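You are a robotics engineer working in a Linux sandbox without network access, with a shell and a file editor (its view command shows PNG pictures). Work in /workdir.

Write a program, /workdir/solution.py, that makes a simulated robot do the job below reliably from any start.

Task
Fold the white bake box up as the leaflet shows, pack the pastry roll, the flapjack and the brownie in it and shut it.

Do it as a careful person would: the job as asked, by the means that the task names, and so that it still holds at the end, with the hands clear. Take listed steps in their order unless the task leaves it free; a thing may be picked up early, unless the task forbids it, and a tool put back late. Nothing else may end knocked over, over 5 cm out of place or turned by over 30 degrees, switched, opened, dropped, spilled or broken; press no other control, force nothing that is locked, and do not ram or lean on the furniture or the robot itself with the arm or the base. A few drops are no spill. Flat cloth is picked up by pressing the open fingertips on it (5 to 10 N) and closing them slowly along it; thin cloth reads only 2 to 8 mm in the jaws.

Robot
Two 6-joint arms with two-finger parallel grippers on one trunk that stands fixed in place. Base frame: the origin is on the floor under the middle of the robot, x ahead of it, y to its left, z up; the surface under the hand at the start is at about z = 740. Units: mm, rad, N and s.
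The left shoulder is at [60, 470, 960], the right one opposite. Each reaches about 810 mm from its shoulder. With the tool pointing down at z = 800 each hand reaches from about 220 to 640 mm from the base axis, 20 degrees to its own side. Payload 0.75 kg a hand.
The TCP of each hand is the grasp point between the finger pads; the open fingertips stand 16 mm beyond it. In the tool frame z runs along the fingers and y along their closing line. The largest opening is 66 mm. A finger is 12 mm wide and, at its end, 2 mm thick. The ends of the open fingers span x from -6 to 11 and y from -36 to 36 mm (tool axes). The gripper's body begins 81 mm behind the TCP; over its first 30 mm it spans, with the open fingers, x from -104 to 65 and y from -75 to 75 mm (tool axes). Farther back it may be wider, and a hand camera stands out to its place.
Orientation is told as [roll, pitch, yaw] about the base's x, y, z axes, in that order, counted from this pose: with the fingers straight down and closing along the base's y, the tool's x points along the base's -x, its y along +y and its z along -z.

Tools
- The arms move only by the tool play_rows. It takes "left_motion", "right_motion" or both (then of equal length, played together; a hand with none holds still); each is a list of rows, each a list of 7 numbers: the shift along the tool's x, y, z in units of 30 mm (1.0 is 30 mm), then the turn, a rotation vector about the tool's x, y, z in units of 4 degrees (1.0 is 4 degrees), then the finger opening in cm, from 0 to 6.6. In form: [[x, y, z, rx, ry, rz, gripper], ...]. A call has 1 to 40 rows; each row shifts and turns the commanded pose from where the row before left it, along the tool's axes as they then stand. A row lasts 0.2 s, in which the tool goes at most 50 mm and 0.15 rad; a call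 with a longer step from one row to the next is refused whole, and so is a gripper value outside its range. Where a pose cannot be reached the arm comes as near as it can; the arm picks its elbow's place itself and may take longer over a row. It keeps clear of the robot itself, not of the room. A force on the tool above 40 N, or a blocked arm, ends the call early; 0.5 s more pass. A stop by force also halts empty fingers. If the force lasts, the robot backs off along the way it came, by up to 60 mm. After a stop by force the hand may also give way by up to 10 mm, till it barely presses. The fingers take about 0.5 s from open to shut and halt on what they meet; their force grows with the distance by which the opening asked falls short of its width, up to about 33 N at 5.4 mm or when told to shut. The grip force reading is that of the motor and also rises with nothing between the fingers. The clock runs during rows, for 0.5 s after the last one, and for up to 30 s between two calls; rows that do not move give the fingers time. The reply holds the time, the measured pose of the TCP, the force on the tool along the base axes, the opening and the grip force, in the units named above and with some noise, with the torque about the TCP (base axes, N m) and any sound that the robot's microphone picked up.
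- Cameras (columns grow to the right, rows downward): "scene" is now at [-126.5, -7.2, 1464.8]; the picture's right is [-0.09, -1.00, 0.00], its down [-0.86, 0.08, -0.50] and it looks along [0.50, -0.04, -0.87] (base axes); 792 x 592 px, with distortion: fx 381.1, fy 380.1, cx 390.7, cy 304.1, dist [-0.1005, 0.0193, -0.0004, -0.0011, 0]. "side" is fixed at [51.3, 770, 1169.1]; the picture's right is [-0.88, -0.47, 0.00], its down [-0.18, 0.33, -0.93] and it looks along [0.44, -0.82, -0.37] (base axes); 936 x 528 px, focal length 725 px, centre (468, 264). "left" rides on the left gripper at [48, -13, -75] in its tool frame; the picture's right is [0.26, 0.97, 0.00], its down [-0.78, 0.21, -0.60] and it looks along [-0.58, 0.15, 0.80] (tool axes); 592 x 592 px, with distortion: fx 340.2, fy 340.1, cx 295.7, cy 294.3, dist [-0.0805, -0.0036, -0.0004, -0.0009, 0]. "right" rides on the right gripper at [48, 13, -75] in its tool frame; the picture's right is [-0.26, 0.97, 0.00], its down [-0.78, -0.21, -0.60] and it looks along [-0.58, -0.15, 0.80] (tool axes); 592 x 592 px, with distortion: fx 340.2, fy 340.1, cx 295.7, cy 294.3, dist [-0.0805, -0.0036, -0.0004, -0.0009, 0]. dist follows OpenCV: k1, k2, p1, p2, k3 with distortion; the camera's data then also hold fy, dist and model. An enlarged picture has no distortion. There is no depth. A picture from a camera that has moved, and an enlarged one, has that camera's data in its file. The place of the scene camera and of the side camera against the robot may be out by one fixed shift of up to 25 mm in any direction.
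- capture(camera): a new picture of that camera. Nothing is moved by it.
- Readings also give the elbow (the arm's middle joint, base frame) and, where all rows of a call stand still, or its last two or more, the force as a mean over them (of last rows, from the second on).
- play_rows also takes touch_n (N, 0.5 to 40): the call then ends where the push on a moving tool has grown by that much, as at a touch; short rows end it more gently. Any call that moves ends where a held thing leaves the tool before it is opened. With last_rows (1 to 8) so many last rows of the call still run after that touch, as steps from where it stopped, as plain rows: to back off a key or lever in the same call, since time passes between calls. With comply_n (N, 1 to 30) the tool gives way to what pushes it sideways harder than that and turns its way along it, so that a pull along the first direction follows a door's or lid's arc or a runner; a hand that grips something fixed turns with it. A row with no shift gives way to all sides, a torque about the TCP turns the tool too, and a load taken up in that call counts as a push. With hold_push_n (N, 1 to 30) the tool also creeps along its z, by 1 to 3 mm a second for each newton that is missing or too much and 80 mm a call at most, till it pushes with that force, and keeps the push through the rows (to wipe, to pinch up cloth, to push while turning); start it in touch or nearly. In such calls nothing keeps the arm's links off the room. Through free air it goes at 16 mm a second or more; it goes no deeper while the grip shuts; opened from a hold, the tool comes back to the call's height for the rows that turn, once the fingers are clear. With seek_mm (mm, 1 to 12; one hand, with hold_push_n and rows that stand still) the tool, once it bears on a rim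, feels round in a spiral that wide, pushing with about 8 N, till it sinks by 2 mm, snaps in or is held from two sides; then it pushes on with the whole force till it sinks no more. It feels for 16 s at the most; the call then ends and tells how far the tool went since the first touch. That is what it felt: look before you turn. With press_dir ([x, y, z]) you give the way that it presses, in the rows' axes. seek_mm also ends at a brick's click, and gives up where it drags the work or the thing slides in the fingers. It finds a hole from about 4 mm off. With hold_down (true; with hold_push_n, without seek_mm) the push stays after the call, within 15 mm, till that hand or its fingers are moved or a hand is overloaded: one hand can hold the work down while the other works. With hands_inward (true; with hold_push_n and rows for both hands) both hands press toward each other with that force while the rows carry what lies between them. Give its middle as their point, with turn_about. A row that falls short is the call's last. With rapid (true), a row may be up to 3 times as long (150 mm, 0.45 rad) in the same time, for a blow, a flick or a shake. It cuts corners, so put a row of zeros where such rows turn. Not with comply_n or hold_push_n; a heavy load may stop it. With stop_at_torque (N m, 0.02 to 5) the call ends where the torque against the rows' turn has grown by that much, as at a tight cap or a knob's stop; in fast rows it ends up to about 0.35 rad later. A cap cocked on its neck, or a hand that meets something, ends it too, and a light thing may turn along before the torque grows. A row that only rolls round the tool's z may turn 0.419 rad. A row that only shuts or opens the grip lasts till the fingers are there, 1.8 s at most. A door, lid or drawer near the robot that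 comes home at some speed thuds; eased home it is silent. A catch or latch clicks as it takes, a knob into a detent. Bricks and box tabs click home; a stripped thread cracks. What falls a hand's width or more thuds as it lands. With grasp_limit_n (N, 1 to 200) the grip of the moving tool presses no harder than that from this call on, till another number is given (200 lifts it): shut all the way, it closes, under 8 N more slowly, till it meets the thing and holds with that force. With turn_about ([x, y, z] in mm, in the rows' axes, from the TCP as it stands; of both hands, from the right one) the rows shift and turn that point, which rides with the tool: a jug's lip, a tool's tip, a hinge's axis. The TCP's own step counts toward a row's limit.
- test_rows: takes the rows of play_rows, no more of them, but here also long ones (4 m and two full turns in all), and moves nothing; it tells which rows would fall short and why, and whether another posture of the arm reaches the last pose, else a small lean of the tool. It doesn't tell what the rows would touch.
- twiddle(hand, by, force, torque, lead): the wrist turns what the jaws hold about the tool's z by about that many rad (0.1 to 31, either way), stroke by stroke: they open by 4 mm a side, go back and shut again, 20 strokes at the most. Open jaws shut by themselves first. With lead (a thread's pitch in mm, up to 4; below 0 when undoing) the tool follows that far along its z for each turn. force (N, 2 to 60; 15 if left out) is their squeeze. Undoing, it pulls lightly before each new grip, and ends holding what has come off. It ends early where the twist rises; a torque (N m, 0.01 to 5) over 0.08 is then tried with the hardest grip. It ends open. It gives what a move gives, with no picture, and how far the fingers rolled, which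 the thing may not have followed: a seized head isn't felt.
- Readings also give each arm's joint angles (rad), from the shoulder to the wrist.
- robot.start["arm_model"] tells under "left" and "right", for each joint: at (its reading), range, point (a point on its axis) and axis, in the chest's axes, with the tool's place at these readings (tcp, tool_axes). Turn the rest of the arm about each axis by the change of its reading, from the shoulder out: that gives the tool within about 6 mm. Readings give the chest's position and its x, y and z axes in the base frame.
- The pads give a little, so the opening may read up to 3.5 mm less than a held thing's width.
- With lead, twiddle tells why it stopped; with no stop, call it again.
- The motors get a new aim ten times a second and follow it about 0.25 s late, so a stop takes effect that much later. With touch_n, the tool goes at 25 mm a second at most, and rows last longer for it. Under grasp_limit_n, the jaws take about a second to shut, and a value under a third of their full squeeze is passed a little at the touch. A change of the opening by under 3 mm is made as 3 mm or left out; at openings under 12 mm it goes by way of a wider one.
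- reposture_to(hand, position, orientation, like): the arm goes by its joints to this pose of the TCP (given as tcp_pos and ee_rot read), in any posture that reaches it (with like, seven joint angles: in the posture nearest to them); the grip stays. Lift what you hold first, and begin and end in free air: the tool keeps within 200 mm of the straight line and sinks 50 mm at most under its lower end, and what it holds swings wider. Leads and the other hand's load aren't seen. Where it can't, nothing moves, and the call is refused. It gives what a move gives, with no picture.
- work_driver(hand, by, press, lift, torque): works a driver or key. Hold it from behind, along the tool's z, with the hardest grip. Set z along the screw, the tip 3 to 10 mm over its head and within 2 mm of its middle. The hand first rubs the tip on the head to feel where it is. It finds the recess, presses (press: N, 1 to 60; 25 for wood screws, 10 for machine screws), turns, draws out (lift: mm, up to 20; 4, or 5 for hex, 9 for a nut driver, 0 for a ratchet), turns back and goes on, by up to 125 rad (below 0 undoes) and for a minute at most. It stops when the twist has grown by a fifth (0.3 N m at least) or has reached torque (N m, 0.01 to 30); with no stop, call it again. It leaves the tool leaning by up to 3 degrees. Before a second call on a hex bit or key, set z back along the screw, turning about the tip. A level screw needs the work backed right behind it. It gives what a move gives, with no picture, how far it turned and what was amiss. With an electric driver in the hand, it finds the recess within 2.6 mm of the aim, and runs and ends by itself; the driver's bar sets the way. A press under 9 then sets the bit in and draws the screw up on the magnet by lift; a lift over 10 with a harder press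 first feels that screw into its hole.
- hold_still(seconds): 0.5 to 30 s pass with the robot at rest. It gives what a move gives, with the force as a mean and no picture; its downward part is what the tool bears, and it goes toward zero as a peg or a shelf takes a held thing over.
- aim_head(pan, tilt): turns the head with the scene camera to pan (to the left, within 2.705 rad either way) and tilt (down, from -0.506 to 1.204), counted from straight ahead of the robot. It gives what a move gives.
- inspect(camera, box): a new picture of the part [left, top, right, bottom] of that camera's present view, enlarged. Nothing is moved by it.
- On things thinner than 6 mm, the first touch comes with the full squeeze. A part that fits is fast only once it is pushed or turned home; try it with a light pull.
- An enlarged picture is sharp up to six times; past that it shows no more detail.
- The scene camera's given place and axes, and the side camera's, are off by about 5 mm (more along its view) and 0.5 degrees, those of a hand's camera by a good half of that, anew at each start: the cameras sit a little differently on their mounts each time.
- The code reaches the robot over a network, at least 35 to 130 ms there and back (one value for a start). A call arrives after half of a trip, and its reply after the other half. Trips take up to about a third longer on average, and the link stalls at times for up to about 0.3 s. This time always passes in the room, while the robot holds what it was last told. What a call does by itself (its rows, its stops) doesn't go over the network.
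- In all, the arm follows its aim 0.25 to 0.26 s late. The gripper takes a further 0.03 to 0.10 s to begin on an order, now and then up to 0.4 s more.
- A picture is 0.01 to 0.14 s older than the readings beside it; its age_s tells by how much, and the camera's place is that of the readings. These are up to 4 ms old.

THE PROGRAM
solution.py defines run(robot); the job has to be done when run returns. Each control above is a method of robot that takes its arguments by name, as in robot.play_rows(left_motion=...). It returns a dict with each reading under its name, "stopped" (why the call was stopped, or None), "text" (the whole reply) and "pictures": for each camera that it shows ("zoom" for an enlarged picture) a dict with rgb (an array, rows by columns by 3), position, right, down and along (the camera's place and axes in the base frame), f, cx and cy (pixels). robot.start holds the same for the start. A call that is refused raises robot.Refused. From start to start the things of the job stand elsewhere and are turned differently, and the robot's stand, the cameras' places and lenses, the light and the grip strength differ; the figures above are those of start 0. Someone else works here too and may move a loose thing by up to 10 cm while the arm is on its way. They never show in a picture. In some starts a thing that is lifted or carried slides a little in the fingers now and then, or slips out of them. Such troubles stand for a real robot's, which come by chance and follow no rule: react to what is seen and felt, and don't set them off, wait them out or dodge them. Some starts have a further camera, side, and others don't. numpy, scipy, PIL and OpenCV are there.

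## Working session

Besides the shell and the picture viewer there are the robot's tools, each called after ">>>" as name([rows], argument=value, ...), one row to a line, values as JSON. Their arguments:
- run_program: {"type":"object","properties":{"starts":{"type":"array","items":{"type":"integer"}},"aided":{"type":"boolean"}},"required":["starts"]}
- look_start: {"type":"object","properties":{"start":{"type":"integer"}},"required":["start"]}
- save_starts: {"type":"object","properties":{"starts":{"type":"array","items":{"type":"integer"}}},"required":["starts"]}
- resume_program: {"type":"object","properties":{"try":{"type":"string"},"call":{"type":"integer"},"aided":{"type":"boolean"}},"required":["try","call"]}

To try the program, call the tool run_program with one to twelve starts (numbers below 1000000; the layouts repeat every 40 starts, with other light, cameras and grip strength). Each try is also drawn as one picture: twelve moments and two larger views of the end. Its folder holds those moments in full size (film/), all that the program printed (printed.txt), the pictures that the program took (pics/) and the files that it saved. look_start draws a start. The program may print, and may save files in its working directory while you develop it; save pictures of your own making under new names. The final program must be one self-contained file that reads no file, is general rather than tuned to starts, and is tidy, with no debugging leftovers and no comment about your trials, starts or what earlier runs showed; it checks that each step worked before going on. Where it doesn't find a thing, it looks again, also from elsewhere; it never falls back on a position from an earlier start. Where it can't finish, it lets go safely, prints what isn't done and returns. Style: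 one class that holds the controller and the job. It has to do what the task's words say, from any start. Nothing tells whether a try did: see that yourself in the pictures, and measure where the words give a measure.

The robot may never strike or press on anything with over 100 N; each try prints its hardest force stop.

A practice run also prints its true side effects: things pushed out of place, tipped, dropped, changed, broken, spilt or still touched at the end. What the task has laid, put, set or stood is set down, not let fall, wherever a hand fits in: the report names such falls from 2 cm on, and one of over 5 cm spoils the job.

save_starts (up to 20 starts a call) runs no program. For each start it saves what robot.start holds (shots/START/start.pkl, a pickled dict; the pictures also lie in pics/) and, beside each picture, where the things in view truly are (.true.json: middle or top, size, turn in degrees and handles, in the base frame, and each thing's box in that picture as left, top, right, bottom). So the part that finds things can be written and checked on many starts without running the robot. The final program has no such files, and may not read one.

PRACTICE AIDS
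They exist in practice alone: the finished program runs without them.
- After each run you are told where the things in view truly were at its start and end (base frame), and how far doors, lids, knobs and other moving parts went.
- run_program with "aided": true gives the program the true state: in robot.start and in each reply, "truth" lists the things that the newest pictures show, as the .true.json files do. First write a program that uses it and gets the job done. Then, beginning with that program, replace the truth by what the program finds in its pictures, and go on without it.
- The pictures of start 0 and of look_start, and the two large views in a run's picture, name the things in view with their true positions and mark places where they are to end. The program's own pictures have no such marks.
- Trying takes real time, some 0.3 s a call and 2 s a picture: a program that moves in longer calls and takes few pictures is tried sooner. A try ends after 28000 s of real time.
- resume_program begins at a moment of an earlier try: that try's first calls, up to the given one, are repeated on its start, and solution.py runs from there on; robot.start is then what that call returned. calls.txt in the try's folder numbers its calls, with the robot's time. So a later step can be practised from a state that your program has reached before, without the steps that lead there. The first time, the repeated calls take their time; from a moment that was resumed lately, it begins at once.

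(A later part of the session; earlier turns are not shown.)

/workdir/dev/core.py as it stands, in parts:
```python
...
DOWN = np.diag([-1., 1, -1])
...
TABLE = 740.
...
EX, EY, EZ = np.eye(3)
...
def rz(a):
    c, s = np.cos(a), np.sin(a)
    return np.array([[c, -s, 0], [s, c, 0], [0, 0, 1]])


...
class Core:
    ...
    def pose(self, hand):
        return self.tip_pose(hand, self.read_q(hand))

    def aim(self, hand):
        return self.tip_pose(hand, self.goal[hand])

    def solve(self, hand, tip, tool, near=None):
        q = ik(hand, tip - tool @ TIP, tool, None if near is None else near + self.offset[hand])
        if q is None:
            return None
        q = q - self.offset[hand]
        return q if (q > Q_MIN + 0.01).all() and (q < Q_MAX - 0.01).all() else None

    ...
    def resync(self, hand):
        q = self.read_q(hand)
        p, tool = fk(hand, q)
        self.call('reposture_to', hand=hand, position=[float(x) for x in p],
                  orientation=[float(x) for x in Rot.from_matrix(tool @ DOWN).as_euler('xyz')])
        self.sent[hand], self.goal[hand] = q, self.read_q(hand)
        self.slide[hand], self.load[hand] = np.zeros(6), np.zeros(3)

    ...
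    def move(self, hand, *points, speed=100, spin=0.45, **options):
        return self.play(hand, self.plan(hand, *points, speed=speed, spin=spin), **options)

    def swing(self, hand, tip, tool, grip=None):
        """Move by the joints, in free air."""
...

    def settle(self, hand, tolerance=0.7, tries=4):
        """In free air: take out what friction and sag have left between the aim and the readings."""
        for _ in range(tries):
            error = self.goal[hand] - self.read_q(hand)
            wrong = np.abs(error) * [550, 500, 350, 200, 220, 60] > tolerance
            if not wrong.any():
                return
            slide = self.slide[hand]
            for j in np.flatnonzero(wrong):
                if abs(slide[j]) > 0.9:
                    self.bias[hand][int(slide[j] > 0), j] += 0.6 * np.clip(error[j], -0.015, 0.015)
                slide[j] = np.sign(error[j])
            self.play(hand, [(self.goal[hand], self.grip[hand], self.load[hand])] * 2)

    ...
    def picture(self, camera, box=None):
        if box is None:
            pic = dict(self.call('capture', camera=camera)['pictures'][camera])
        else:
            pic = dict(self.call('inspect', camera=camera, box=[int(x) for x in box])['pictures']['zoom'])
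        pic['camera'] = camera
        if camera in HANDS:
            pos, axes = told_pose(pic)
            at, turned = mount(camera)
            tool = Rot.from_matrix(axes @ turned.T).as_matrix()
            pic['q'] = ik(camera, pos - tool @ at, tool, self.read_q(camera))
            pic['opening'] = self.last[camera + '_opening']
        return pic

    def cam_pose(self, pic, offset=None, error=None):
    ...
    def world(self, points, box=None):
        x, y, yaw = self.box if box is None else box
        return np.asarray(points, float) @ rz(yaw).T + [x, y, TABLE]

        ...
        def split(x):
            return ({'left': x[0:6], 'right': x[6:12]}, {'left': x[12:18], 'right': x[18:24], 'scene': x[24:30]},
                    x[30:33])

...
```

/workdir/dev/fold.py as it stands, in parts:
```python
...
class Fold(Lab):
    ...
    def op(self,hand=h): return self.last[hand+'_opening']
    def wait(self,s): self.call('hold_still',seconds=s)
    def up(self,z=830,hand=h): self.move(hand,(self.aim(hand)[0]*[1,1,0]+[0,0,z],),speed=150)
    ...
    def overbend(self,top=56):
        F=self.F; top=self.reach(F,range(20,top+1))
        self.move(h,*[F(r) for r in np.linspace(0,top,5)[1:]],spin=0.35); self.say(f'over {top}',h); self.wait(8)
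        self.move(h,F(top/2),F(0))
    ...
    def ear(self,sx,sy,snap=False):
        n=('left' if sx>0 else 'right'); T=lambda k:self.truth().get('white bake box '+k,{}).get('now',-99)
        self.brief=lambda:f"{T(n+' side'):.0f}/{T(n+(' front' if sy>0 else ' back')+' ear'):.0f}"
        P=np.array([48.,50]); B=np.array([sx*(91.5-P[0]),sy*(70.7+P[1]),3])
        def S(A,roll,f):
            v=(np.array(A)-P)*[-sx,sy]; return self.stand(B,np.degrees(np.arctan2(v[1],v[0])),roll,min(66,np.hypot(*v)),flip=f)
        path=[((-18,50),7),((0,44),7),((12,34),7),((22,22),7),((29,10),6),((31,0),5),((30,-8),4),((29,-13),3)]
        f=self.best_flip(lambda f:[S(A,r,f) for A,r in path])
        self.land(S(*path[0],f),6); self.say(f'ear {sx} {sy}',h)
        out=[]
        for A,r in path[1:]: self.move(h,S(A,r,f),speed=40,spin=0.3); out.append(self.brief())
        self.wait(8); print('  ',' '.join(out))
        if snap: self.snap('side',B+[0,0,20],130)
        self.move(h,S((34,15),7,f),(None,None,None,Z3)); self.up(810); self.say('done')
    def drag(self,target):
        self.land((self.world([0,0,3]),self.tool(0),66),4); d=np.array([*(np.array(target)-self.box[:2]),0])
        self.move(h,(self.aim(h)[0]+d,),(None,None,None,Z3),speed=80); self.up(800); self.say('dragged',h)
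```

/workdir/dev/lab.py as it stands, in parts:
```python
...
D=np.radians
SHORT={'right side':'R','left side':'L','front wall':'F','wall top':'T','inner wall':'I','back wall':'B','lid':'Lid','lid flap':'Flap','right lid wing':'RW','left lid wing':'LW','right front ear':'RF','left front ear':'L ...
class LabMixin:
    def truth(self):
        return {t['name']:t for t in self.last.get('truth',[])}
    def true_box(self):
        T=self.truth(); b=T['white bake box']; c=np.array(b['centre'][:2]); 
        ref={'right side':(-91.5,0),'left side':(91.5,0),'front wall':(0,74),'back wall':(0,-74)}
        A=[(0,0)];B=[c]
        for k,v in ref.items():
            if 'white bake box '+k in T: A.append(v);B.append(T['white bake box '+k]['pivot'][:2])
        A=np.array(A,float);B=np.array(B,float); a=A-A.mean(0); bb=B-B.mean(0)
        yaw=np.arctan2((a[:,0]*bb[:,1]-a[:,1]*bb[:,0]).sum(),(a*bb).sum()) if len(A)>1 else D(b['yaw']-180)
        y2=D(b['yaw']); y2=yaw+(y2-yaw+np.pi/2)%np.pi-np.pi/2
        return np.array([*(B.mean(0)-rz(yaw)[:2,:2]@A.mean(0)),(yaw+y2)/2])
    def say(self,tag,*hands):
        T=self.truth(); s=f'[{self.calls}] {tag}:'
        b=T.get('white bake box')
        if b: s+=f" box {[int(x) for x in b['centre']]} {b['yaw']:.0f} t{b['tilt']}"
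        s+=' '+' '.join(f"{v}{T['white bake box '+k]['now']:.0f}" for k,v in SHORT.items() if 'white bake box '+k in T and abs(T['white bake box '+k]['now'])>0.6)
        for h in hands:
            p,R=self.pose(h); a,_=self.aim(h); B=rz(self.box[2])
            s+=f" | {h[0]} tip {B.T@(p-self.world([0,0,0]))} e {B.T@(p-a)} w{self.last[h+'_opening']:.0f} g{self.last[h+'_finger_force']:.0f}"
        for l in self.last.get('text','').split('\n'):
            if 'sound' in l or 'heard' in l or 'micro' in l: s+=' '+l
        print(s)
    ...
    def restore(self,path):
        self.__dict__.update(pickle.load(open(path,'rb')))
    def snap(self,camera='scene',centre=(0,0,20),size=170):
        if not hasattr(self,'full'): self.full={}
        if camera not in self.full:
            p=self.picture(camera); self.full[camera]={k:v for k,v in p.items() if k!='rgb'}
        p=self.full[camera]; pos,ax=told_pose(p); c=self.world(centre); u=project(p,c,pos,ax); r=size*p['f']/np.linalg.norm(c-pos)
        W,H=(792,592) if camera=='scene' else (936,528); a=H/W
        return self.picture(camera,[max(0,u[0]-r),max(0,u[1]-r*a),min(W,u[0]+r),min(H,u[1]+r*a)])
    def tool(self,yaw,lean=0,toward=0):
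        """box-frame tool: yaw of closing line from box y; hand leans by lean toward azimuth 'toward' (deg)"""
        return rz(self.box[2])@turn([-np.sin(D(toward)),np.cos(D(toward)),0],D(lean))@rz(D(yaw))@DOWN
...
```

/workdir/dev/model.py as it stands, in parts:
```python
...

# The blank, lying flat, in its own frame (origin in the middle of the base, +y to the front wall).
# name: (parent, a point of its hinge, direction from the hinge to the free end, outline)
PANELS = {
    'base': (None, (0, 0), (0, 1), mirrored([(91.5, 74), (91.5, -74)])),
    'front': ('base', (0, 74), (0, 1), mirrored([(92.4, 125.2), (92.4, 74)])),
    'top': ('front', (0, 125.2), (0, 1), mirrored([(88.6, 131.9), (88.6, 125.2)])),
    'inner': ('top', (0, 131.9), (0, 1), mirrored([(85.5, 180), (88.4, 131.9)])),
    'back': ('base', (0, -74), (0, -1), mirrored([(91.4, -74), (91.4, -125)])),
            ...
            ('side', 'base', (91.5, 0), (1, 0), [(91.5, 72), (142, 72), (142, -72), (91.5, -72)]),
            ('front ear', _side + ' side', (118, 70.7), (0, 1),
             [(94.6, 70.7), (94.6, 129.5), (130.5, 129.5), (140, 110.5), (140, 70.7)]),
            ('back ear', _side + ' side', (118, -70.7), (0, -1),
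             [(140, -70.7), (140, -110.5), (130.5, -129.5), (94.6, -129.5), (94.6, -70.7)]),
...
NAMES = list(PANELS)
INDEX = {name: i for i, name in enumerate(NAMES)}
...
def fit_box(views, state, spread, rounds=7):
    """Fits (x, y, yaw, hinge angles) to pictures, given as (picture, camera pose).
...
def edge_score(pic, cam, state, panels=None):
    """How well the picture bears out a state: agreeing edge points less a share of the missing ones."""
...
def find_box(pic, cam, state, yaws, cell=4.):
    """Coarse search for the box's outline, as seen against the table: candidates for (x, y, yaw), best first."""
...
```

```bash
cd /workdir; python3 - <<'E'
import re
s=open('dev/core.py').read()
s=s.replace("""                    self.bias[hand][int(slide[j] > 0), j] += 0.6 * np.clip(error[j], -0.015, 0.015)
""","""                    way = int(slide[j] > 0)
                    self.bias[hand][way, j] = np.clip(self.bias[hand][way, j] + 0.5 * error[j], -0.012, 0.012)
""").replace("def settle(self, hand, tolerance=0.7, tries=4):","def settle(self, hand, tolerance=1.2, tries=3):")
open('dev/core.py','w').write(s)
E
cat > dev/job.py <<'E'
from lab import *
from model import *
DN=np.array([0,0,-1.]); Z3=np.zeros(3); h='right'
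TRUE={'front':'front wall','top':'wall top','inner':'inner wall','back':'back wall','lid':'lid','flap':'lid flap','left wing':'left lid wing','right wing':'right lid wing'}
ABBR={n:''.join(w[0] for w in n.split()).upper() if ' ' in n else n[:2] for n in NAMES}
SEEN=set(); PICS=[]
class Job(Lab):
    def __init__(self,robot):
        super().__init__(robot); self.angle={n:0. for n in NAMES[1:]}; self.doubt={n:0. for n in NAMES[1:]}; self.known={}
    def call(self,name,**a):
        r=super().call(name,**a)
        for l in r.get('text','').split('\n'):
            k=re.sub(r'[-\d.]+','',l)[:40]
            if not re.match(r'(time|left_|right_|chest|head)',l) and (k not in SEEN or re.search('sound|heard|short|reach',l)): SEEN.add(k); print(f'  <{self.calls}>',l[:200])
        self.known.update(self.truth()); return r
    def tang(self,n):
        t=self.truth().get('white bake box '+TRUE.get(n,n)); return np.nan if t is None else t['now']
    def say(self,tag,*hands):
        s=f'[{self.calls}] {tag}:'
        if 'white bake box' in self.truth():
            b=self.true_box(); d=self.box-b; s+=f" box {b[0]:.0f},{b[1]:.0f},{np.degrees(b[2]):.0f} t{self.truth()['white bake box']['tilt']} err {d[0]:.0f},{d[1]:.0f},{(np.degrees(d[2])+180)%360-180:.1f}"
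        s+=' '+' '.join(f"{ABBR[n]}{self.tang(n):.0f}"+(f"({self.angle[n]:.0f})" if not abs(self.tang(n)-self.angle[n])<2.5 else '') for n in NAMES[1:] if abs(self.tang(n))>0.9 or abs(self.angle[n])>1.5)
        for k in hands:
            p,R=self.pose(k); a,_=self.aim(k); B=rz(self.box[2])
            s+=f" | tip {(B.T@(p-self.world([0,0,0]))).round()} e {(B.T@(p-a)).round()} w{self.last[k+'_opening']:.0f} g{self.last[k+'_finger_force']:.0f}"
        print(s)
    def op(self,hand=h): return self.last[hand+'_opening']
    def wait(self,s): self.call('hold_still',seconds=s)
    def up(self,z=75,hand=h):
        tip=self.aim(hand)[0]; self.move(hand,(np.r_[tip[:2],max(tip[2],TABLE+z)],None,None,Z3),speed=120)
    def state(self): return np.r_[self.box,list(self.angle.values())]
    def family(self,name): return [name]+[m for n in NAMES[1:] if PANELS[n][0]==name for m in self.family(n)]
    def expect(self,name,angle,doubt=10.): self.angle[name],self.doubt[name]=angle,doubt
    def measure(self,pics,slack=6.,scan=()):
        views=[(p,self.cam_pose(p)) for p in pics]; state=self.state(); before=state.copy()
        spread=np.r_[slack,slack,slack/130,list(self.doubt.values())]
        if scan:
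            state[:3]=fit_box(views,state,spread)[0][:3]
            for name in scan:
                k=2+INDEX[name]; group=[INDEX[n] for n in self.family(name)]; tried=np.arange(0,131,2.)
                sc=[sum(edge_score(p,c,np.r_[state[:k],a,state[k+1:]],group) for p,c in views)-abs(a-state[k])/40 for a in tried]
                state[k]=tried[np.argmax(sc)]; spread[k]=4
        state,error,sought,found=fit_box(views,state,spread)
        PICS.append(dict(pics=[{k:v for k,v in p.items() if k not in('white','clear','smooth')} for p in pics],cams=[v[1] for v in views],before=before,after=state,spread=spread,truth=self.truth(),call=self.calls))
        good=found.sum()>max(25,0.6*sought.sum())
        if good:
            self.box=state[:3]
            for n,a,e in zip(NAMES[1:],state[3:],error[3:]): self.angle[n]=a; self.doubt[n]=min(self.doubt[n],max(2*e,2.))
        else: print('  poor fit',found.sum(),sought.sum())
        return good
    def survey(self,*scan,tag='survey'):
        self.up(); self.swing(h,np.array([300.,-560,950]),DOWN,66); self.resync(h); pic=self.snap('scene',(0,-60,10),290)
        if not self.measure([pic],10,scan):
            self.box=find_box(pic,self.cam_pose(pic),self.state(),self.box[2]+np.radians(np.arange(-40,41,4)))[0]; self.measure([pic],8,scan)
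        self.say(tag)
    def peek(self,*scan,hand=h,slack=4.):
        return self.measure([self.picture(hand)],slack,scan)
    def stand(self,pivot,azimuth,roll,w,grip=None,flip=0):
        out=rz(self.box[2]+D(azimuth))@[np.cos(D(roll)),0,np.sin(D(roll))]
        return self.world(pivot)+out*w/2,self.tool(azimuth-90+flip,roll,azimuth+180),w if grip is None else grip
    def best_flip(self,poses,hand=h):
        def cost(f):
            q=None;c=0
            for p in poses(f):
                q=self.solve(hand,p[0],p[1],q)
                if q is None: return 1e9
                c=max(c,abs(q[5]))
            return c
        return min((0,180),key=cost)
    def hover(self,pose,high=72,hand=h):
        tip,R,g=pose()[:3]; self.up(high,hand); self.swing(hand,np.r_[tip[:2],max(TABLE+high+8,tip[2]+15)],R,g); self.peek(hand=hand)
    def land(self,pose,press=7):
        tip,R,g=pose
        self.move(h,(np.r_[tip[:2],self.aim(h)[0][2]],R,g),(tip+[0,0,7],),speed=70); self.settle(h)
        self.move(h,(tip,),(None,None,None,press*DN),speed=20)
    def reach(self,pose,rolls,hand=h):
        q=self.goal[hand]; best=None
        for r in rolls:
            n=self.solve(hand,*pose(r)[:2],q)
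            if n is None or (best is not None and np.abs(n-q).max()>0.25): break
            best,q=r,n
        return best
    def lift(self,name,origin,azimuth,L,cycles=2,hold=4):
        """edge pinch cycles; ends with the hand open and standing over the panel"""
        u=rz(D(azimuth))@EX; o=np.array([*origin,3.]); w0=min(66,L+18); gap=min(8,(w0-L)*0.5); P=o+u*(L+gap-w0); r0=-np.degrees(2.3/w0)
        f=self.best_flip(lambda f:[self.stand(P,azimuth,r,w,flip=f) for r,w in((0,66),(25,50),(35,40))])
        S=lambda r,w,g=None:self.stand(P,azimuth,r,w,g,f)
        A=lambda:f" {self.tang(name)+(self.tang('top') if name=='inner' else 0):.0f}/{self.op():.0f}/{self.last['right_finger_force']:.0f}"
        self.hover(lambda:S(r0,w0)); self.land(S(r0,w0)); limit=self.reach(lambda r:S(r,40),range(0,54,2))-2
        self.move(h,S(r0,w0-gap,w0-gap-7),(None,),(None,),grasp_limit_n=7); log=f'{name} limit {limit} pinch'+A(); w=self.op()
        self.move(h,S(7,w,w-7),spin=0.07); log+=A()
        for cycle in range(cycles):
            if cycle:
                self.move(h,S(0,self.width,0),(None,),(None,),grasp_limit_n=5); log+=' again'+A()
            for r in np.linspace(4,limit,4)[1:]:
                self.move(h,(*S(r,max(3,self.op()-2),0),(7+3*np.sin(D(r)))*DN),spin=0.25,grasp_limit_n=5); log+=A()
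            self.wait(hold); self.width=w=self.op()
            self.move(h,(*S(limit/2,w+2,0),7*DN)); self.move(h,S(limit/3,w0),(None,),S(0,w0),grasp_limit_n=200); log+=' rest'+A()
        print(log); self.S=S; self.hinge=(o,azimuth,f)
    def grab(self,s=14):
        o,azimuth,f=self.hinge
        def F(r,s=s,g=0): return self.stand(np.array([*o[:2],1.5])+(rz(D(azimuth))@[-np.sin(D(r)),0,np.cos(D(r))])*s,azimuth,r,0,g,f)
        self.F=F; self.move(h,self.S(0,24,0),(None,),(None,),(None,),grasp_limit_n=8); self.say('shut',h)
        tip=self.pose(h)[0]; self.move(h,(*F(0,4),Z3),speed=30); self.move(h,(None,None,16),(None,),F(0,s,16),grasp_limit_n=200); self.move(h,F(0),(None,),(None,),grasp_limit_n=15); self.say('grab',h)
    def overbend(self,top=54,hold=8):
        F=self.F; top=self.reach(F,range(0,top+1,2))
        self.move(h,*[F(r) for r in np.linspace(0,top,5)[1:]],spin=0.35); self.say(f'over {top}',h); self.wait(hold)
        self.move(h,F(top/2),F(0))
    def let_go(self):
        self.move(h,(None,None,30),(None,),grasp_limit_n=200); self.up()
    def carry(self,target):
        tip,R=self.aim(h); local=rz(self.box[2]).T@(tip-self.world(Z3)); Rl=rz(self.box[2]).T@R
        self.move(h,(self.world(local,target),rz(target[2])@Rl),speed=80,spin=0.3); self.box=np.array(target,float); self.say('carried',h)
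    def side(self,s,target=None):
        name='left side' if s>0 else 'right side'
        self.lift(name,(s*91.5,0),90-90*s,50.5); self.grab()
        if target is not None: self.carry(target)
        self.overbend(); self.let_go(); self.expect(name,80); self.expect(name[:-4]+'front ear',0,2); self.expect(name[:-4]+'back ear',0,2); self.survey(name)
    def ear(self,sx,sy):
        n=('left' if sx>0 else 'right'); name=n+(' front' if sy>0 else ' back')+' ear'
        P=np.array([48.,50]); B=np.array([sx*(91.5-P[0]),sy*(70.7+P[1]),3])
        def S(A,roll,f):
            v=(np.array(A)-P)*[-sx,sy]; return self.stand(B,np.degrees(np.arctan2(v[1],v[0])),roll,min(66,np.hypot(*v)),flip=f)
        path=[((-18,50),7),((0,44),7),((12,34),7),((22,22),7),((29,10),6),((31,0),5),((30,-8),4),((29,-13),3)]
        f=self.best_flip(lambda f:[S(A,r,f) for A,r in path])
        self.hover(lambda:S(*path[0],f)); self.land(S(*path[0],f),6); self.say(f'ear {sx} {sy}',h)
        out=[]
        for A,r in path[1:]: self.move(h,S(A,r,f),speed=40,spin=0.3); out.append(f"{self.tang(n+' side'):.0f}/{self.tang(name):.0f}")
        self.snap('side',B+[0,0,20],130); self.wait(6); print('  ',' '.join(out))
        self.move(h,S((34,15),7,f),(None,None,None,Z3)); self.up(); self.expect(name,85); self.doubt[n+' side']=5; self.survey(name)
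    def mark(self,name,hand=h):
        super().mark(name,hand); pickle.dump(PICS,open('pics.pkl','wb'))
E
cat > solution.py <<'E'
import sys; sys.path.insert(0,'/workdir/dev')
from job import *
def run(robot):
    j=Job(robot); j.restore('/workdir/runs/014_start16/drag.pkl')
    j.survey(); j.side(-1,(392,-240,0)); j.mark('a'); j.side(1); j.mark('b')
    j.ear(-1,1); j.mark('c')
E
```

```text
(no output)
```

>>> resume_program(try="014_start16", call=118, aided=true)

```text
start 16: the program ran to its end; ended at 550 s after 108 calls; force stops 0; side effects: none; picture: runs/023_start16/film.png
truly, at the start (base frame, mm): white bake box middle [400.0, -53.0, 741.0], turned -178.0 degrees; pastry roll middle [580.0, 286.0, 758.0], turned -76.0 degrees; white bake box inside top [400.0, -55.0, 743.0], turned -178.0 degrees; flapjack middle [506.0, 273.0, 755.0], turned -85.0 degrees; brownie middle [429.0, 260.0, 756.0], turned -72.0 degrees; white bake box right side middle [283.0, -56.0, 741.0], turned to 0.0 degrees (shut 90.0, open 0.0); white bake box back wall middle [403.0, -153.0, 741.0], turned to -0.0 degrees (shut 90.0, open 0.0); white bake box right back ear middle [286.0, -156.0, 741.0], turned to 0.0 degrees (shut 90.0, open 0.0); white bake box front wall middle [397.0, 47.0, 741.0], turned to -0.0 degrees (shut 90.0, open 0.0); white bake box right front ear middle [280.0, 43.0, 741.0], turned to -0.0 degrees (shut 90.0, open 0.0); white bake box wall top middle [396.0, 75.0, 741.0], turned to -0.0 degrees (shut 90.0, open 0.0); white bake box left side middle [517.0, -50.0, 741.0], turned to 0.0 degrees (shut 90.0, open 0.0); white bake box inner wall middle [396.0, 104.0, 741.0], turned to -0.0 degrees (shut 90.0, open 0.0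); baking sheet middle [506.0, 273.0, 744.0], turned -80.0 degrees; white bake box left back ear middle [520.0, -149.0, 741.0], turned to 0.0 degrees (shut 90.0, open 0.0); white bake box lid middle [405.0, -247.0, 741.0], turned to 0.0 degrees (shut 90.0, open 0.0)
truly, at the end (base frame, mm): white bake box middle [390.0, -231.0, 742.0], turned -178.0 degrees; pastry roll middle [580.0, 286.0, 758.0], turned -76.0 degrees; white bake box inside top [390.0, -232.0, 743.0], turned -178.0 degrees; flapjack middle [506.0, 273.0, 755.0], turned -85.0 degrees; brownie middle [429.0, 260.0, 756.0], turned -72.0 degrees; white bake box lid flap middle [402.0, -515.0, 741.0], turned to 0.0 degrees (shut 90.0, open 0.0); white bake box right lid wing middle [292.0, -432.0, 742.0], turned to 0.1 degrees (shut 90.0, open 0.0); white bake box lid middle [398.0, -425.0, 741.0], turned to 0.0 degrees (shut 90.0, open 0.0); orange t-shirt middle [534.0, 604.0, 775.0], its own corners (two of the hem, then the upper outer ends) [[594.0, 628.0, 741.0], [543.0, 581.0, 741.0], [428.0, 615.0, 741.0], [510.0, 643.0, 741.0]], the middle of its top edge [518.0, 625.0, 817.0], 17% lying open; white bake box right back ear middle [278.0, -335.0, 745.0], turned to 0.0 degrees (shut 90.0, open 0.0); lens cloth middle [487.0, -726.0, 756.0], its own corners [[459.0, -652.0, 741.0], [467.0, -733.0, 741.0], [551.0, -842.0, 741.0], [429.0, -752.0, 741.0]], 24% lying open; white bake box left lid wing middle [505.0, -423.0, 742.0], turned to 0.3 degrees (shut 90.0, open 0.0); baking sheet middle [506.0, 273.0, 744.0], turned -80.0 degrees; white bake box back wall middle [394.0, -330.0, 741.0], turned to -0.0 degrees (shut 90.0, open 0.0); white bake box left back ear middle [511.0, -325.0, 743.0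], turned to 0.3 degrees (shut 90.0, open 0.0); white bake box right side middle [273.0, -236.0, 745.0], turned to 7.4 degrees (shut 90.0, open 0.0)
truly, parts that move: white bake box right side turns from 90 (shut) to 0 (open) degrees: 0 at the start, 0 to 24.7 on the way, 7.4 at the end; white bake box back wall turns from 90 (shut) to 0 (open) degrees: -0 at the start, -0 to 0.1 on the way, -0 at the end; white bake box right back ear turns from 90 (shut) to 0 (open) degrees: 0 at the start, 0 to 0.2 on the way, 0 at the end; white bake box front wall turns from 90 (shut) to 0 (open) degrees: -0 at the start, -0.1 to 0.5 on the way, -0 at the end; white bake box right front ear turns from 90 (shut) to 0 (open) degrees: -0 at the start, -0.1 to -0 on the way, -0.1 at the end; white bake box wall top turns from 90 (shut) to 0 (open) degrees: -0 at the start, -0.1 to 0.6 on the way, 0.6 at the end; white bake box left side turns from 90 (shut) to 0 (open) degrees: 0 at the start, 0 to 10.6 on the way, 4 at the end; white bake box inner wall turns from 90 (shut) to 0 (open) degrees: -0 at the start, -0.1 to -0 on the way, -0 at the end
  <119> right joints allow a turn about the tool's z of: [2.967, -2.967]
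  <122> 2.73 times; it has an f, cx and cy of its own
[122] survey: box 396,-171,1 t0 err -1,-0,0.5 
  <126> taken
right side limit 50 pinch 0/57/5 10/57/8 24/56/4 8/39/0 8/4/0 rest 8/66/0 again 8/54/5 10/29/0 10/0/23 10/0/23 rest 10/66/0
[147] shut: box 409,-166,3 t0 err -13,-7,-1.6 RS10(0) | tip [-101.   -1.    2.] e [-5. -1. -1.] w52 g7
[150] grab: box 437,-169,1 t0 err -41,-5,0.7 RS25(0) | tip [-89.   2.  18.] e [3. 2. 2.] w14 g13
[151] carried: box 431,-236,0 t0 err -39,-4,0.0 RS25(0) | tip [-91.  -0.  18.] e [ 0. -0.  3.] w14 g14
[152] over 54: box 438,-237,-1 t0 err -46,-3,0.8 RS9(0) | tip [-80.   1.  10.] e [ 0.  1. -0.] w0 g23
  poor fit 93 400
[161] survey: box 436,-237,-0 t0 err -1,-0,-0.1 RS7
saved a at call 162
  poor fit 42 74
left side limit 50 pinch 1/59/8 11/58/5 4/46/0 4/8/0 4/0/0 rest 4/66/1 again 4/55/3 7/43/1 7/0/18 7/0/19 rest 7/66/1
[187] shut: box 417,-237,0 t0 err 19,-0,-0.1 LS7(0) RS7 | tip [96. -1.  2.] e [ 1. -1. -1.] w55 g5
[190] grab: box 390,-239,3 t0 err 46,2,-2.9 LS6(0) RS7 | tip [91.  2. 15.] e [-1.  2. -1.] w0 g23
[191] over 54: box 390,-238,3 t0 err 45,1,-3.1 LS4(0) RS7 | tip [82.  1. 10.] e [ 1.  1. -0.] w0 g23
  poor fit 46 294
[200] survey: box 388,-239,3 t0 err -0,-0,0.1 LSnan(4) RS7
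saved b at call 201
[209] ear -1 1: box 388,-239,3 t0 err -1,-2,0.2 LS4 RS7 | tip [-76. 120.   6.] e [-0. -0. -1.] w65 g0
   7/-0 7/-0 7/-0 7/-0 7/-0 7/-0 7/-0
[225] survey: box 390,-231,2 t0 err -0,-0,0.4 LSnan(4) RS7
saved c at call 226
```

```bash
cd /workdir; python3 - <<'E'
s=open('dev/job.py').read()
a=s.index("    def lift("); b=s.index("    def grab(")
s=s[:a]+'''    def lift(self,name,origin,azimuth,L,cycles=2,hold=4,H=5,F=7,spin=0.2):
        """edge pinch cycles; ends with the hand open and standing over the panel"""
        u=rz(D(azimuth))@EX; o=np.array([*origin,3.]); w0=min(66,L+18); gap=min(8,(w0-L)*0.5); P=o+u*(L+gap-w0); r0=-np.degrees(2.3/w0)
        f=self.best_flip(lambda f:[self.stand(P,azimuth,r,w,flip=f) for r,w in((0,66),(25,50),(35,40))])
        S=lambda r,w,g=None:self.stand(P,azimuth,r,w,g,f)
        def A():
            p,R=self.pose(h); v=R[:,1]*np.sign(R[:,1]@U); B=(p-v*self.op()/2-self.world(o,self.true_box()))@U
            return f" {self.tang(name)+(self.tang('top') if name=='inner' else 0):.0f}/{self.op():.0f}/{self.last['right_finger_force']:.0f}/B{B:.0f}/{(self.true_box()-self.box)[:2]@U[:2]:.0f}"
        self.hover(lambda:S(r0,w0)); U=rz(self.box[2])@u; self.land(S(r0,w0)); limit=self.reach(lambda r:S(r,40),range(0,54,2))-2
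        load=lambda r:(7+3*np.sin(D(r)))*DN-H*U
        self.move(h,S(r0,w0-gap,w0-gap-7),(None,),(None,None,None,load(0)),grasp_limit_n=F); log=f'{name} limit {limit} pinch'+A(); w=self.op()
        self.move(h,S(7,w,w-7),spin=0.07); log+=A()
        for cycle in range(cycles):
            if cycle:
                self.move(h,S(0,self.width,0),(None,),(None,),(None,None,None,load(0)),grasp_limit_n=F); log+='\\n   again'+A()
            for r in np.linspace(4,limit,4)[1:]:
                self.move(h,(*S(r,max(3,self.op()-2),0),load(r)),spin=spin); log+=A()
            self.wait(hold); self.width=w=self.op()
            self.move(h,(*S(limit/2,w+2,0),7*DN)); self.move(h,S(limit/3,w0),(None,),S(0,w0),grasp_limit_n=200); log+=' rest'+A()
        print(log); self.S=S; self.hinge=(o,azimuth,f)
'''+s[b:]
open('dev/job.py','w').write(s)
E
cat > solution.py <<'E'
import sys; sys.path.insert(0,'/workdir/dev')
from job import *
def run(robot):
    j=Job(robot); j.restore('/workdir/runs/014_start16/drag.pkl'); j.survey()
    for name,origin,az,L in (('right side',(-91.5,0),180,50.5),('left side',(91.5,0),0,50.5),('inner',(0,125.2),90,54.8),('flap',(0,-263.2),-90,42.3),('right wing',(-86.8,-210),180,42.7),('left wing',(86.8,-210),0,42.7)):
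        j.lift(name,origin,az,L); j.expect(name,45,15); 
        if name=='inner': j.expect('top',22,8); j.expect('inner',22,8)
        j.survey(name)
    j.mark('a')
E
```

```text
(no output)
```

>>> resume_program(try="014_start16", call=118, aided=true)

```text
start 16: the program ran to its end; ended at 709 s after 178 calls; force stops 0; side effects: none; picture: runs/024_start16/film.png
truly, at the start (base frame, mm): white bake box middle [400.0, -53.0, 741.0], turned -178.0 degrees; pastry roll middle [580.0, 286.0, 758.0], turned -76.0 degrees; white bake box inside top [400.0, -55.0, 743.0], turned -178.0 degrees; flapjack middle [506.0, 273.0, 755.0], turned -85.0 degrees; brownie middle [429.0, 260.0, 756.0], turned -72.0 degrees; white bake box right side middle [283.0, -56.0, 741.0], turned to 0.0 degrees (shut 90.0, open 0.0); white bake box back wall middle [403.0, -153.0, 741.0], turned to -0.0 degrees (shut 90.0, open 0.0); white bake box right back ear middle [286.0, -156.0, 741.0], turned to 0.0 degrees (shut 90.0, open 0.0); white bake box front wall middle [397.0, 47.0, 741.0], turned to -0.0 degrees (shut 90.0, open 0.0); white bake box right front ear middle [280.0, 43.0, 741.0], turned to -0.0 degrees (shut 90.0, open 0.0); white bake box wall top middle [396.0, 75.0, 741.0], turned to -0.0 degrees (shut 90.0, open 0.0); white bake box left side middle [517.0, -50.0, 741.0], turned to 0.0 degrees (shut 90.0, open 0.0); white bake box inner wall middle [396.0, 104.0, 741.0], turned to -0.0 degrees (shut 90.0, open 0.0); baking sheet middle [506.0, 273.0, 744.0], turned -80.0 degrees; white bake box left back ear middle [520.0, -149.0, 741.0], turned to 0.0 degrees (shut 90.0, open 0.0); white bake box lid middle [405.0, -247.0, 741.0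], turned to 0.0 degrees (shut 90.0, open 0.0)
truly, at the end (base frame, mm): white bake box middle [410.0, -164.0, 742.0], turned 180.0 degrees; pastry roll middle [580.0, 286.0, 758.0], turned -76.0 degrees; white bake box inside top [410.0, -166.0, 743.0], turned 180.0 degrees; flapjack middle [506.0, 273.0, 755.0], turned -85.0 degrees; brownie middle [429.0, 260.0, 756.0], turned -72.0 degrees; white bake box lid flap middle [408.0, -448.0, 742.0], turned to 0.4 degrees (shut 90.0, open 0.0); white bake box right lid wing middle [302.0, -361.0, 742.0], turned to 0.2 degrees (shut 90.0, open 0.0); orange t-shirt middle [534.0, 604.0, 775.0], its own corners (two of the hem, then the upper outer ends) [[594.0, 628.0, 741.0], [543.0, 581.0, 741.0], [428.0, 615.0, 741.0], [510.0, 643.0, 741.0]], the middle of its top edge [518.0, 625.0, 817.0], 17% lying open; white bake box lid middle [409.0, -358.0, 741.0], turned to 0.0 degrees (shut 90.0, open 0.0); lens cloth middle [487.0, -726.0, 756.0], its own corners [[459.0, -652.0, 741.0], [467.0, -733.0, 741.0], [551.0, -842.0, 741.0], [429.0, -752.0, 741.0]], 24% lying open; baking sheet middle [506.0, 273.0, 744.0], turned -80.0 degrees; white bake box left lid wing middle [513.0, -362.0, 750.0], turned to 25.4 degrees (shut 90.0, open 0.0); white bake box right back ear middle [297.0, -263.0, 756.0], turned to 0.1 degrees (shut 90.0, open 0.0); white bake box back wall middle [409.0, -264.0, 742.0], turned to -0.0 degrees (shut 90.0, open 0.0); white bake box left back ear middle [526.0, -264.0, 746.0], turned to 0.1 degrees (shut 90.0, open 0.0); white bake box right side middle [297.0, -164.0, 756.0], turned to 34.2 degrees (shut 90.0, open 0.0)
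truly, parts that move: white bake box right side turns from 90 (shut) to 0 (open) degrees: 0 at the start, 0 to 65.5 on the way, 34.2 at the end; white bake box back wall turns from 90 (shut) to 0 (open) degrees: -0 at the start, -0.1 to 1.3 on the way, -0 at the end; white bake box right back ear turns from 90 (shut) to 0 (open) degrees: 0 at the start, 0 to 0.2 on the way, 0.1 at the end; white bake box front wall turns from 90 (shut) to 0 (open) degrees: -0 at the start, -1.2 to 0.6 on the way, -0.3 at the end; white bake box right front ear turns from 90 (shut) to 0 (open) degrees: -0 at the start, -0 to -0 on the way, -0 at the end; white bake box wall top turns from 90 (shut) to 0 (open) degrees: -0 at the start, -0 to 31.3 on the way, 9.6 at the end; white bake box left side turns from 90 (shut) to 0 (open) degrees: 0 at the start, 0 to 25.1 on the way, 9.7 at the end; white bake box inner wall turns from 90 (shut) to 0 (open) degrees: -0 at the start, -1.1 to 33.6 on the way, 14.8 at the end
  <119> right joints allow a turn about the tool's z of: [2.967, -2.967]
  <122> 2.73 times; it has an f, cx and cy of its own
[122] survey: box 396,-171,1 t0 err -1,-0,0.5 
  <126> taken
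right side limit 50 pinch 0/56/7/B-6/-1 10/55/6/B-6/-3 23/54/8/B-6/-5 40/53/5/B-6/-5 23/37/0/B1/-7 rest 17/66/0/B0/-10
   again 17/47/6/B0/-31 35/46/9/B0/-22 50/46/8/B0/-22 65/46/8/B-0/-20 rest 35/66/1/B-1/-10
[151] survey: box 403,-172,1 t0 err -1,-1,0.0 RS35
left side limit 50 pinch 0/60/5/B-9/-4 10/60/4/B-9/-5 25/59/6/B-9/-5 16/19/0/B2/-7 6/0/0/B6/-11 rest 4/66/0/B7/-20
   again 6/45/8/B6/-40 4/34/0/B7/-26 7/0/0/B7/-12 4/0/0/B7/-14 rest 1/66/0/B8/-20
[181] survey: box 382,-169,1 t0 err -0,-0,-0.0 LSnan(9) RS35
inner limit 50 pinch 0/61/5/B-5/-4 10/60/4/B-5/-6 25/60/6/B-5/-6 42/58/5/B-5/-6 7/10/0/B-3/-2 rest 7/66/0/B-2/-8
   again 7/55/6/B-0/-35 27/55/5/B-0/-21 43/53/8/B1/-18 60/52/7/B1/-15 rest 24/66/0/B3/-13
[212] survey: box 381,-182,-0 t0 err -0,-1,0.6 tonan(21) LSnan(9) RS35
flap limit 50 pinch 0/53/8/B-11/1 0/46/0/B-6/-4 0/18/0/B-1/1 0/0/0/B-1/-4 0/0/0/B-1/-5 rest 0/61/1/B-0/-12
   again 1/42/8/B-1/-30 0/8/0/B7/-6 0/0/0/B8/-15 0/0/0/B8/-15 rest 0/60/0/B8/-18
[239] survey: box 385,-164,-1 t0 err -0,-2,0.4 tonan(21) LSnan(9) RSnan(35)
right wing limit 50 pinch 1/46/0/B-5/-3 1/40/0/B-3/-4 1/13/0/B5/-4 1/0/16/B-1/-5 1/0/15/B-1/-5 rest 1/61/1/B1/-7
   again 0/40/8/B2/-29 0/0/0/B36/-32 -0/0/0/B27/-34 -0/0/0/B26/-35 rest 0/61/1/B27/-35
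  poor fit 71 351
[268] survey: box 419,-164,0 t0 err -0,-1,0.2 tonan(20) innan(2) LSnan(9) RS34
left wing limit 26 pinch 1/53/6/B-9/-2 12/52/5/B-8/-4 17/52/8/B-8/-4 26/51/6/B-8/-4 35/50/6/B-8/-4 rest 18/62/3/B-7/-6
   again 18/49/8/B-8/-6 31/48/5/B-6/-6 40/47/7/B-6/-6 49/45/6/B-6/-6 rest 25/62/4/B-5/-10
[295] survey: box 410,-164,-0 t0 err -1,-1,0.3 tonan(20) innan(3) LSnan(10) LW25(35) RSnan(35)
saved a at call 296
```

```bash
cd /workdir; cat > solution.py <<'E'
import sys,itertools; sys.path.insert(0,'/workdir/dev')
from job import *
def run(robot):
    j=Job(robot); j.restore('/workdir/runs/014_start16/drag.pkl'); j.survey()
    for name,origin,az,L in (('flap',(0,-263.2),-90,42.3),('right wing',(-86.8,-210),180,42.7)):
      j.survey(); s=name
      for k,(H,N,F,r0) in enumerate(itertools.product((0,2.5),(7,10),(4,8),(-2.2,-3.0))):
        u=rz(D(az))@EX; o=np.array([*origin,3.]); w0=60; gap=6; P=o+u*(L+gap-w0)
        f=j.best_flip(lambda f:[j.stand(P,az,r,w,flip=f) for r,w in((0,66),(25,50),(35,40))])
        S=lambda r,w,g=None:j.stand(P,az,r,w,g,f)
        def A():
            p,R=j.pose(h); v=R[:,1]*np.sign(R[:,1]@U); w=j.op()
            return f" {j.tang(name):.0f}/{w:.0f}/{j.last['right_finger_force']:.0f}/A{(p+v*w/2)[2]-740:.1f},B{(p-v*w/2)[2]-740:.1f}"
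        if k==0: j.hover(lambda:S(r0,w0),40)
        else: j.up(35); j.peek()
        U=rz(j.box[2])@u; j.land(S(r0,w0),N)
        j.move(h,S(r0,w0-gap,w0-gap-7),(None,),(None,None,None,N*DN-H*U),grasp_limit_n=F); s+=('\n' if k%2==0 else '   ')+f'H{H} N{N} F{F} r{r0}'+A(); w=j.op()
        j.move(h,S(7,w,w-7),spin=0.1); s+=' >'+A(); w=j.op()
        j.move(h,(*S(r0,w,w-4),N*DN),spin=0.2); j.move(h,(None,None,w0),(None,None,None,Z3),(j.aim(h)[0]+[0,0,10],),grasp_limit_n=200)
      print(s)
E
```

```text
(no output)
```

>>> resume_program(try="014_start16", call=118, aided=true)

```text
start 16: the program ran to its end; ended at 783 s after 352 calls; force stops 0; side effects: none; picture: runs/025_start16/film.png
truly, at the start (base frame, mm): white bake box middle [400.0, -53.0, 741.0], turned -178.0 degrees; pastry roll middle [580.0, 286.0, 758.0], turned -76.0 degrees; white bake box inside top [400.0, -55.0, 743.0], turned -178.0 degrees; flapjack middle [506.0, 273.0, 755.0], turned -85.0 degrees; brownie middle [429.0, 260.0, 756.0], turned -72.0 degrees; white bake box right side middle [283.0, -56.0, 741.0], turned to 0.0 degrees (shut 90.0, open 0.0); white bake box back wall middle [403.0, -153.0, 741.0], turned to -0.0 degrees (shut 90.0, open 0.0); white bake box right back ear middle [286.0, -156.0, 741.0], turned to 0.0 degrees (shut 90.0, open 0.0); white bake box front wall middle [397.0, 47.0, 741.0], turned to -0.0 degrees (shut 90.0, open 0.0); white bake box right front ear middle [280.0, 43.0, 741.0], turned to -0.0 degrees (shut 90.0, open 0.0); white bake box wall top middle [396.0, 75.0, 741.0], turned to -0.0 degrees (shut 90.0, open 0.0); white bake box left side middle [517.0, -50.0, 741.0], turned to 0.0 degrees (shut 90.0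, open 0.0); white bake box inner wall middle [396.0, 104.0, 741.0], turned to -0.0 degrees (shut 90.0, open 0.0); baking sheet middle [506.0, 273.0, 744.0], turned -80.0 degrees; white bake box left back ear middle [520.0, -149.0, 741.0], turned to 0.0 degrees (shut 90.0, open 0.0); white bake box lid middle [405.0, -247.0, 741.0], turned to 0.0 degrees (shut 90.0, open 0.0)
truly, at the end (base frame, mm): white bake box middle [427.0, -206.0, 742.0], turned 179.0 degrees; pastry roll middle [580.0, 286.0, 758.0], turned -76.0 degrees; white bake box inside top [427.0, -208.0, 743.0], turned 179.0 degrees; flapjack middle [506.0, 273.0, 755.0], turned -85.0 degrees; brownie middle [429.0, 260.0, 756.0], turned -72.0 degrees; white bake box right lid wing middle [316.0, -401.0, 742.0], turned to 0.3 degrees (shut 90.0, open 0.0); white bake box right back ear middle [308.0, -302.0, 742.0], turned to 0.2 degrees (shut 90.0, open 0.0); white bake box lid middle [422.0, -400.0, 741.0], turned to 0.0 degrees (shut 90.0, open 0.0); white bake box lid flap middle [420.0, -490.0, 742.0], turned to 0.2 degrees (shut 90.0, open 0.0); white bake box back wall middle [425.0, -306.0, 742.0], turned to -0.0 degrees (shut 90.0, open 0.0); white bake box right side middle [310.0, -203.0, 742.0], turned to 0.1 degrees (shut 90.0, open 0.0); white bake box left lid wing middle [529.0, -406.0, 742.0], turned to 0.4 degrees (shut 90.0, open 0.0); white bake box left back ear middle [542.0, -308.0, 742.0], turned to 0.2 degrees (shut 90.0, open 0.0); orange t-shirt middle [534.0, 604.0, 775.0], its own corners (two of the hem, then the upper outer ends) [[594.0, 628.0, 741.0], [543.0, 581.0, 741.0], [428.0, 615.0, 741.0], [510.0, 643.0, 741.0]], the middle of its top edge [518.0, 625.0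, 817.0], 17% lying open; white bake box left side middle [544.0, -209.0, 742.0], turned to 0.2 degrees (shut 90.0, open 0.0); white bake box right front ear middle [312.0, -103.0, 742.0], turned to 0.0 degrees (shut 90.0, open 0.0)
truly, parts that move: white bake box right side turns from 90 (shut) to 0 (open) degrees: 0 at the start, 0 to 0.2 on the way, 0.1 at the end; white bake box back wall turns from 90 (shut) to 0 (open) degrees: -0 at the start, -0.1 to -0 on the way, -0 at the end; white bake box right back ear turns from 90 (shut) to 0 (open) degrees: 0 at the start, 0 to 0.2 on the way, 0.2 at the end; white bake box front wall turns from 90 (shut) to 0 (open) degrees: -0 at the start, -0 to -0 on the way, -0 at the end; white bake box right front ear turns from 90 (shut) to 0 (open) degrees: -0 at the start, -0 to -0 on the way, 0 at the end; white bake box wall top turns from 90 (shut) to 0 (open) degrees: -0 at the start, -0 to -0 on the way, -0 at the end; white bake box left side turns from 90 (shut) to 0 (open) degrees: 0 at the start, 0 to 0.2 on the way, 0.2 at the end; white bake box inner wall turns from 90 (shut) to 0 (open) degrees: -0 at the start, -0 to -0 on the way, -0 at the end
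  <119> right joints allow a turn about the tool's z of: [2.967, -2.967]
  <122> 2.73 times; it has an f, cx and cy of its own
[122] survey: box 396,-171,1 t0 err -1,-0,0.5 
[126] survey: box 396,-171,1 t0 err -1,-0,0.5 
  <129> taken
  poor fit 13 55
  poor fit 12 54
  poor fit 12 54
  poor fit 13 55
  poor fit 13 54
  poor fit 12 54
flap
H0 N7 F4 r-2.2 0/53/11/A-0.2,B1.8 > 0/46/0/A8.6,B2.8   H0 N7 F4 r-3.0 -0/55/3/A2.0,B4.4 > 0/48/0/A8.9,B3.3
H0 N7 F8 r-2.2 -0/50/4/A1.8,B3.3 > 0/45/0/A8.1,B2.7   H0 N7 F8 r-3.0 -0/50/3/A1.9,B4.2 > 0/45/0/A7.8,B2.5
H0 N10 F4 r-2.2 -0/56/3/A1.8,B3.6 > 0/48/0/A9.2,B3.2   H0 N10 F4 r-3.0 -0/56/4/A1.7,B4.2 > 0/49/0/A8.6,B2.6
H0 N10 F8 r-2.2 -0/50/4/A2.0,B3.4 > 0/44/0/A7.8,B2.3   H0 N10 F8 r-3.0 0/52/5/A-0.8,B1.9 > 0/44/0/A7.8,B2.6
H2.5 N7 F4 r-2.2 0/53/4/A-0.2,B2.0 > 1/48/0/A8.2,B2.7   H2.5 N7 F4 r-3.0 0/56/6/A-0.9,B1.9 > 0/48/0/A8.7,B3.0
H2.5 N7 F8 r-2.2 0/52/8/A-0.2,B1.9 > 0/45/0/A7.8,B2.6   H2.5 N7 F8 r-3.0 0/50/8/A-0.9,B1.7 > 0/44/0/A8.9,B3.8
H2.5 N10 F4 r-2.2 0/52/11/A-0.6,B1.7 > 0/45/0/A7.9,B2.6   H2.5 N10 F4 r-3.0 0/58/3/A-0.6,B2.1 > 0/51/0/A9.0,B3.0
H2.5 N10 F8 r-2.2 0/53/8/A-0.2,B1.8 > 11/50/4/A8.4,B2.4   H2.5 N10 F8 r-3.0 0/52/8/A-0.4,B2.2 > 12/51/5/A8.3,B2.4
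[297] survey: box 401,-202,-4 t0 err -1,-1,0.2 
right wing
H0 N7 F4 r-2.2 0/53/4/A0.4,B2.4 > 0/45/1/A8.0,B2.5   H0 N7 F4 r-3.0 0/51/8/A-0.2,B2.2 > 12/50/2/A8.7,B2.2
H0 N7 F8 r-2.2 0/54/5/A0.1,B2.1 > 12/53/8/A8.6,B2.3   H0 N7 F8 r-3.0 1/50/7/A-0.3,B2.1 > 13/50/6/A8.6,B2.4
H0 N10 F4 r-2.2 0/54/10/A0.0,B2.2 > 1/48/1/A8.0,B2.4   H0 N10 F4 r-3.0 0/50/6/A-0.3,B2.1 > 12/50/5/A8.5,B2.3
H0 N10 F8 r-2.2 0/52/5/A0.0,B2.1 > 12/51/9/A8.6,B2.2   H0 N10 F8 r-3.0 1/50/9/A-0.3,B2.0 > 13/49/7/A8.3,B2.1
H2.5 N7 F4 r-2.2 2/53/10/A0.3,B2.3 > 0/45/0/A7.7,B2.4   H2.5 N7 F4 r-3.0 0/52/12/A-0.4,B2.0 > 11/51/2/A8.4,B2.4
H2.5 N7 F8 r-2.2 1/52/7/A0.6,B2.3 > 11/51/8/A8.6,B2.4   H2.5 N7 F8 r-3.0 0/52/8/A-0.3,B2.2 > 11/47/5/A8.3,B2.5
H2.5 N10 F4 r-2.2 0/52/3/A0.5,B2.0 > 12/51/3/A9.0,B2.2   H2.5 N10 F4 r-3.0 0/50/12/A-0.2,B2.0 > 12/50/3/A8.7,B2.2
H2.5 N10 F8 r-2.2 1/53/7/A0.3,B2.0 > 12/52/7/A8.6,B2.1   H2.5 N10 F8 r-3.0 1/50/8/A-0.5,B2.0 > 12/50/7/A8.1,B2.0
```

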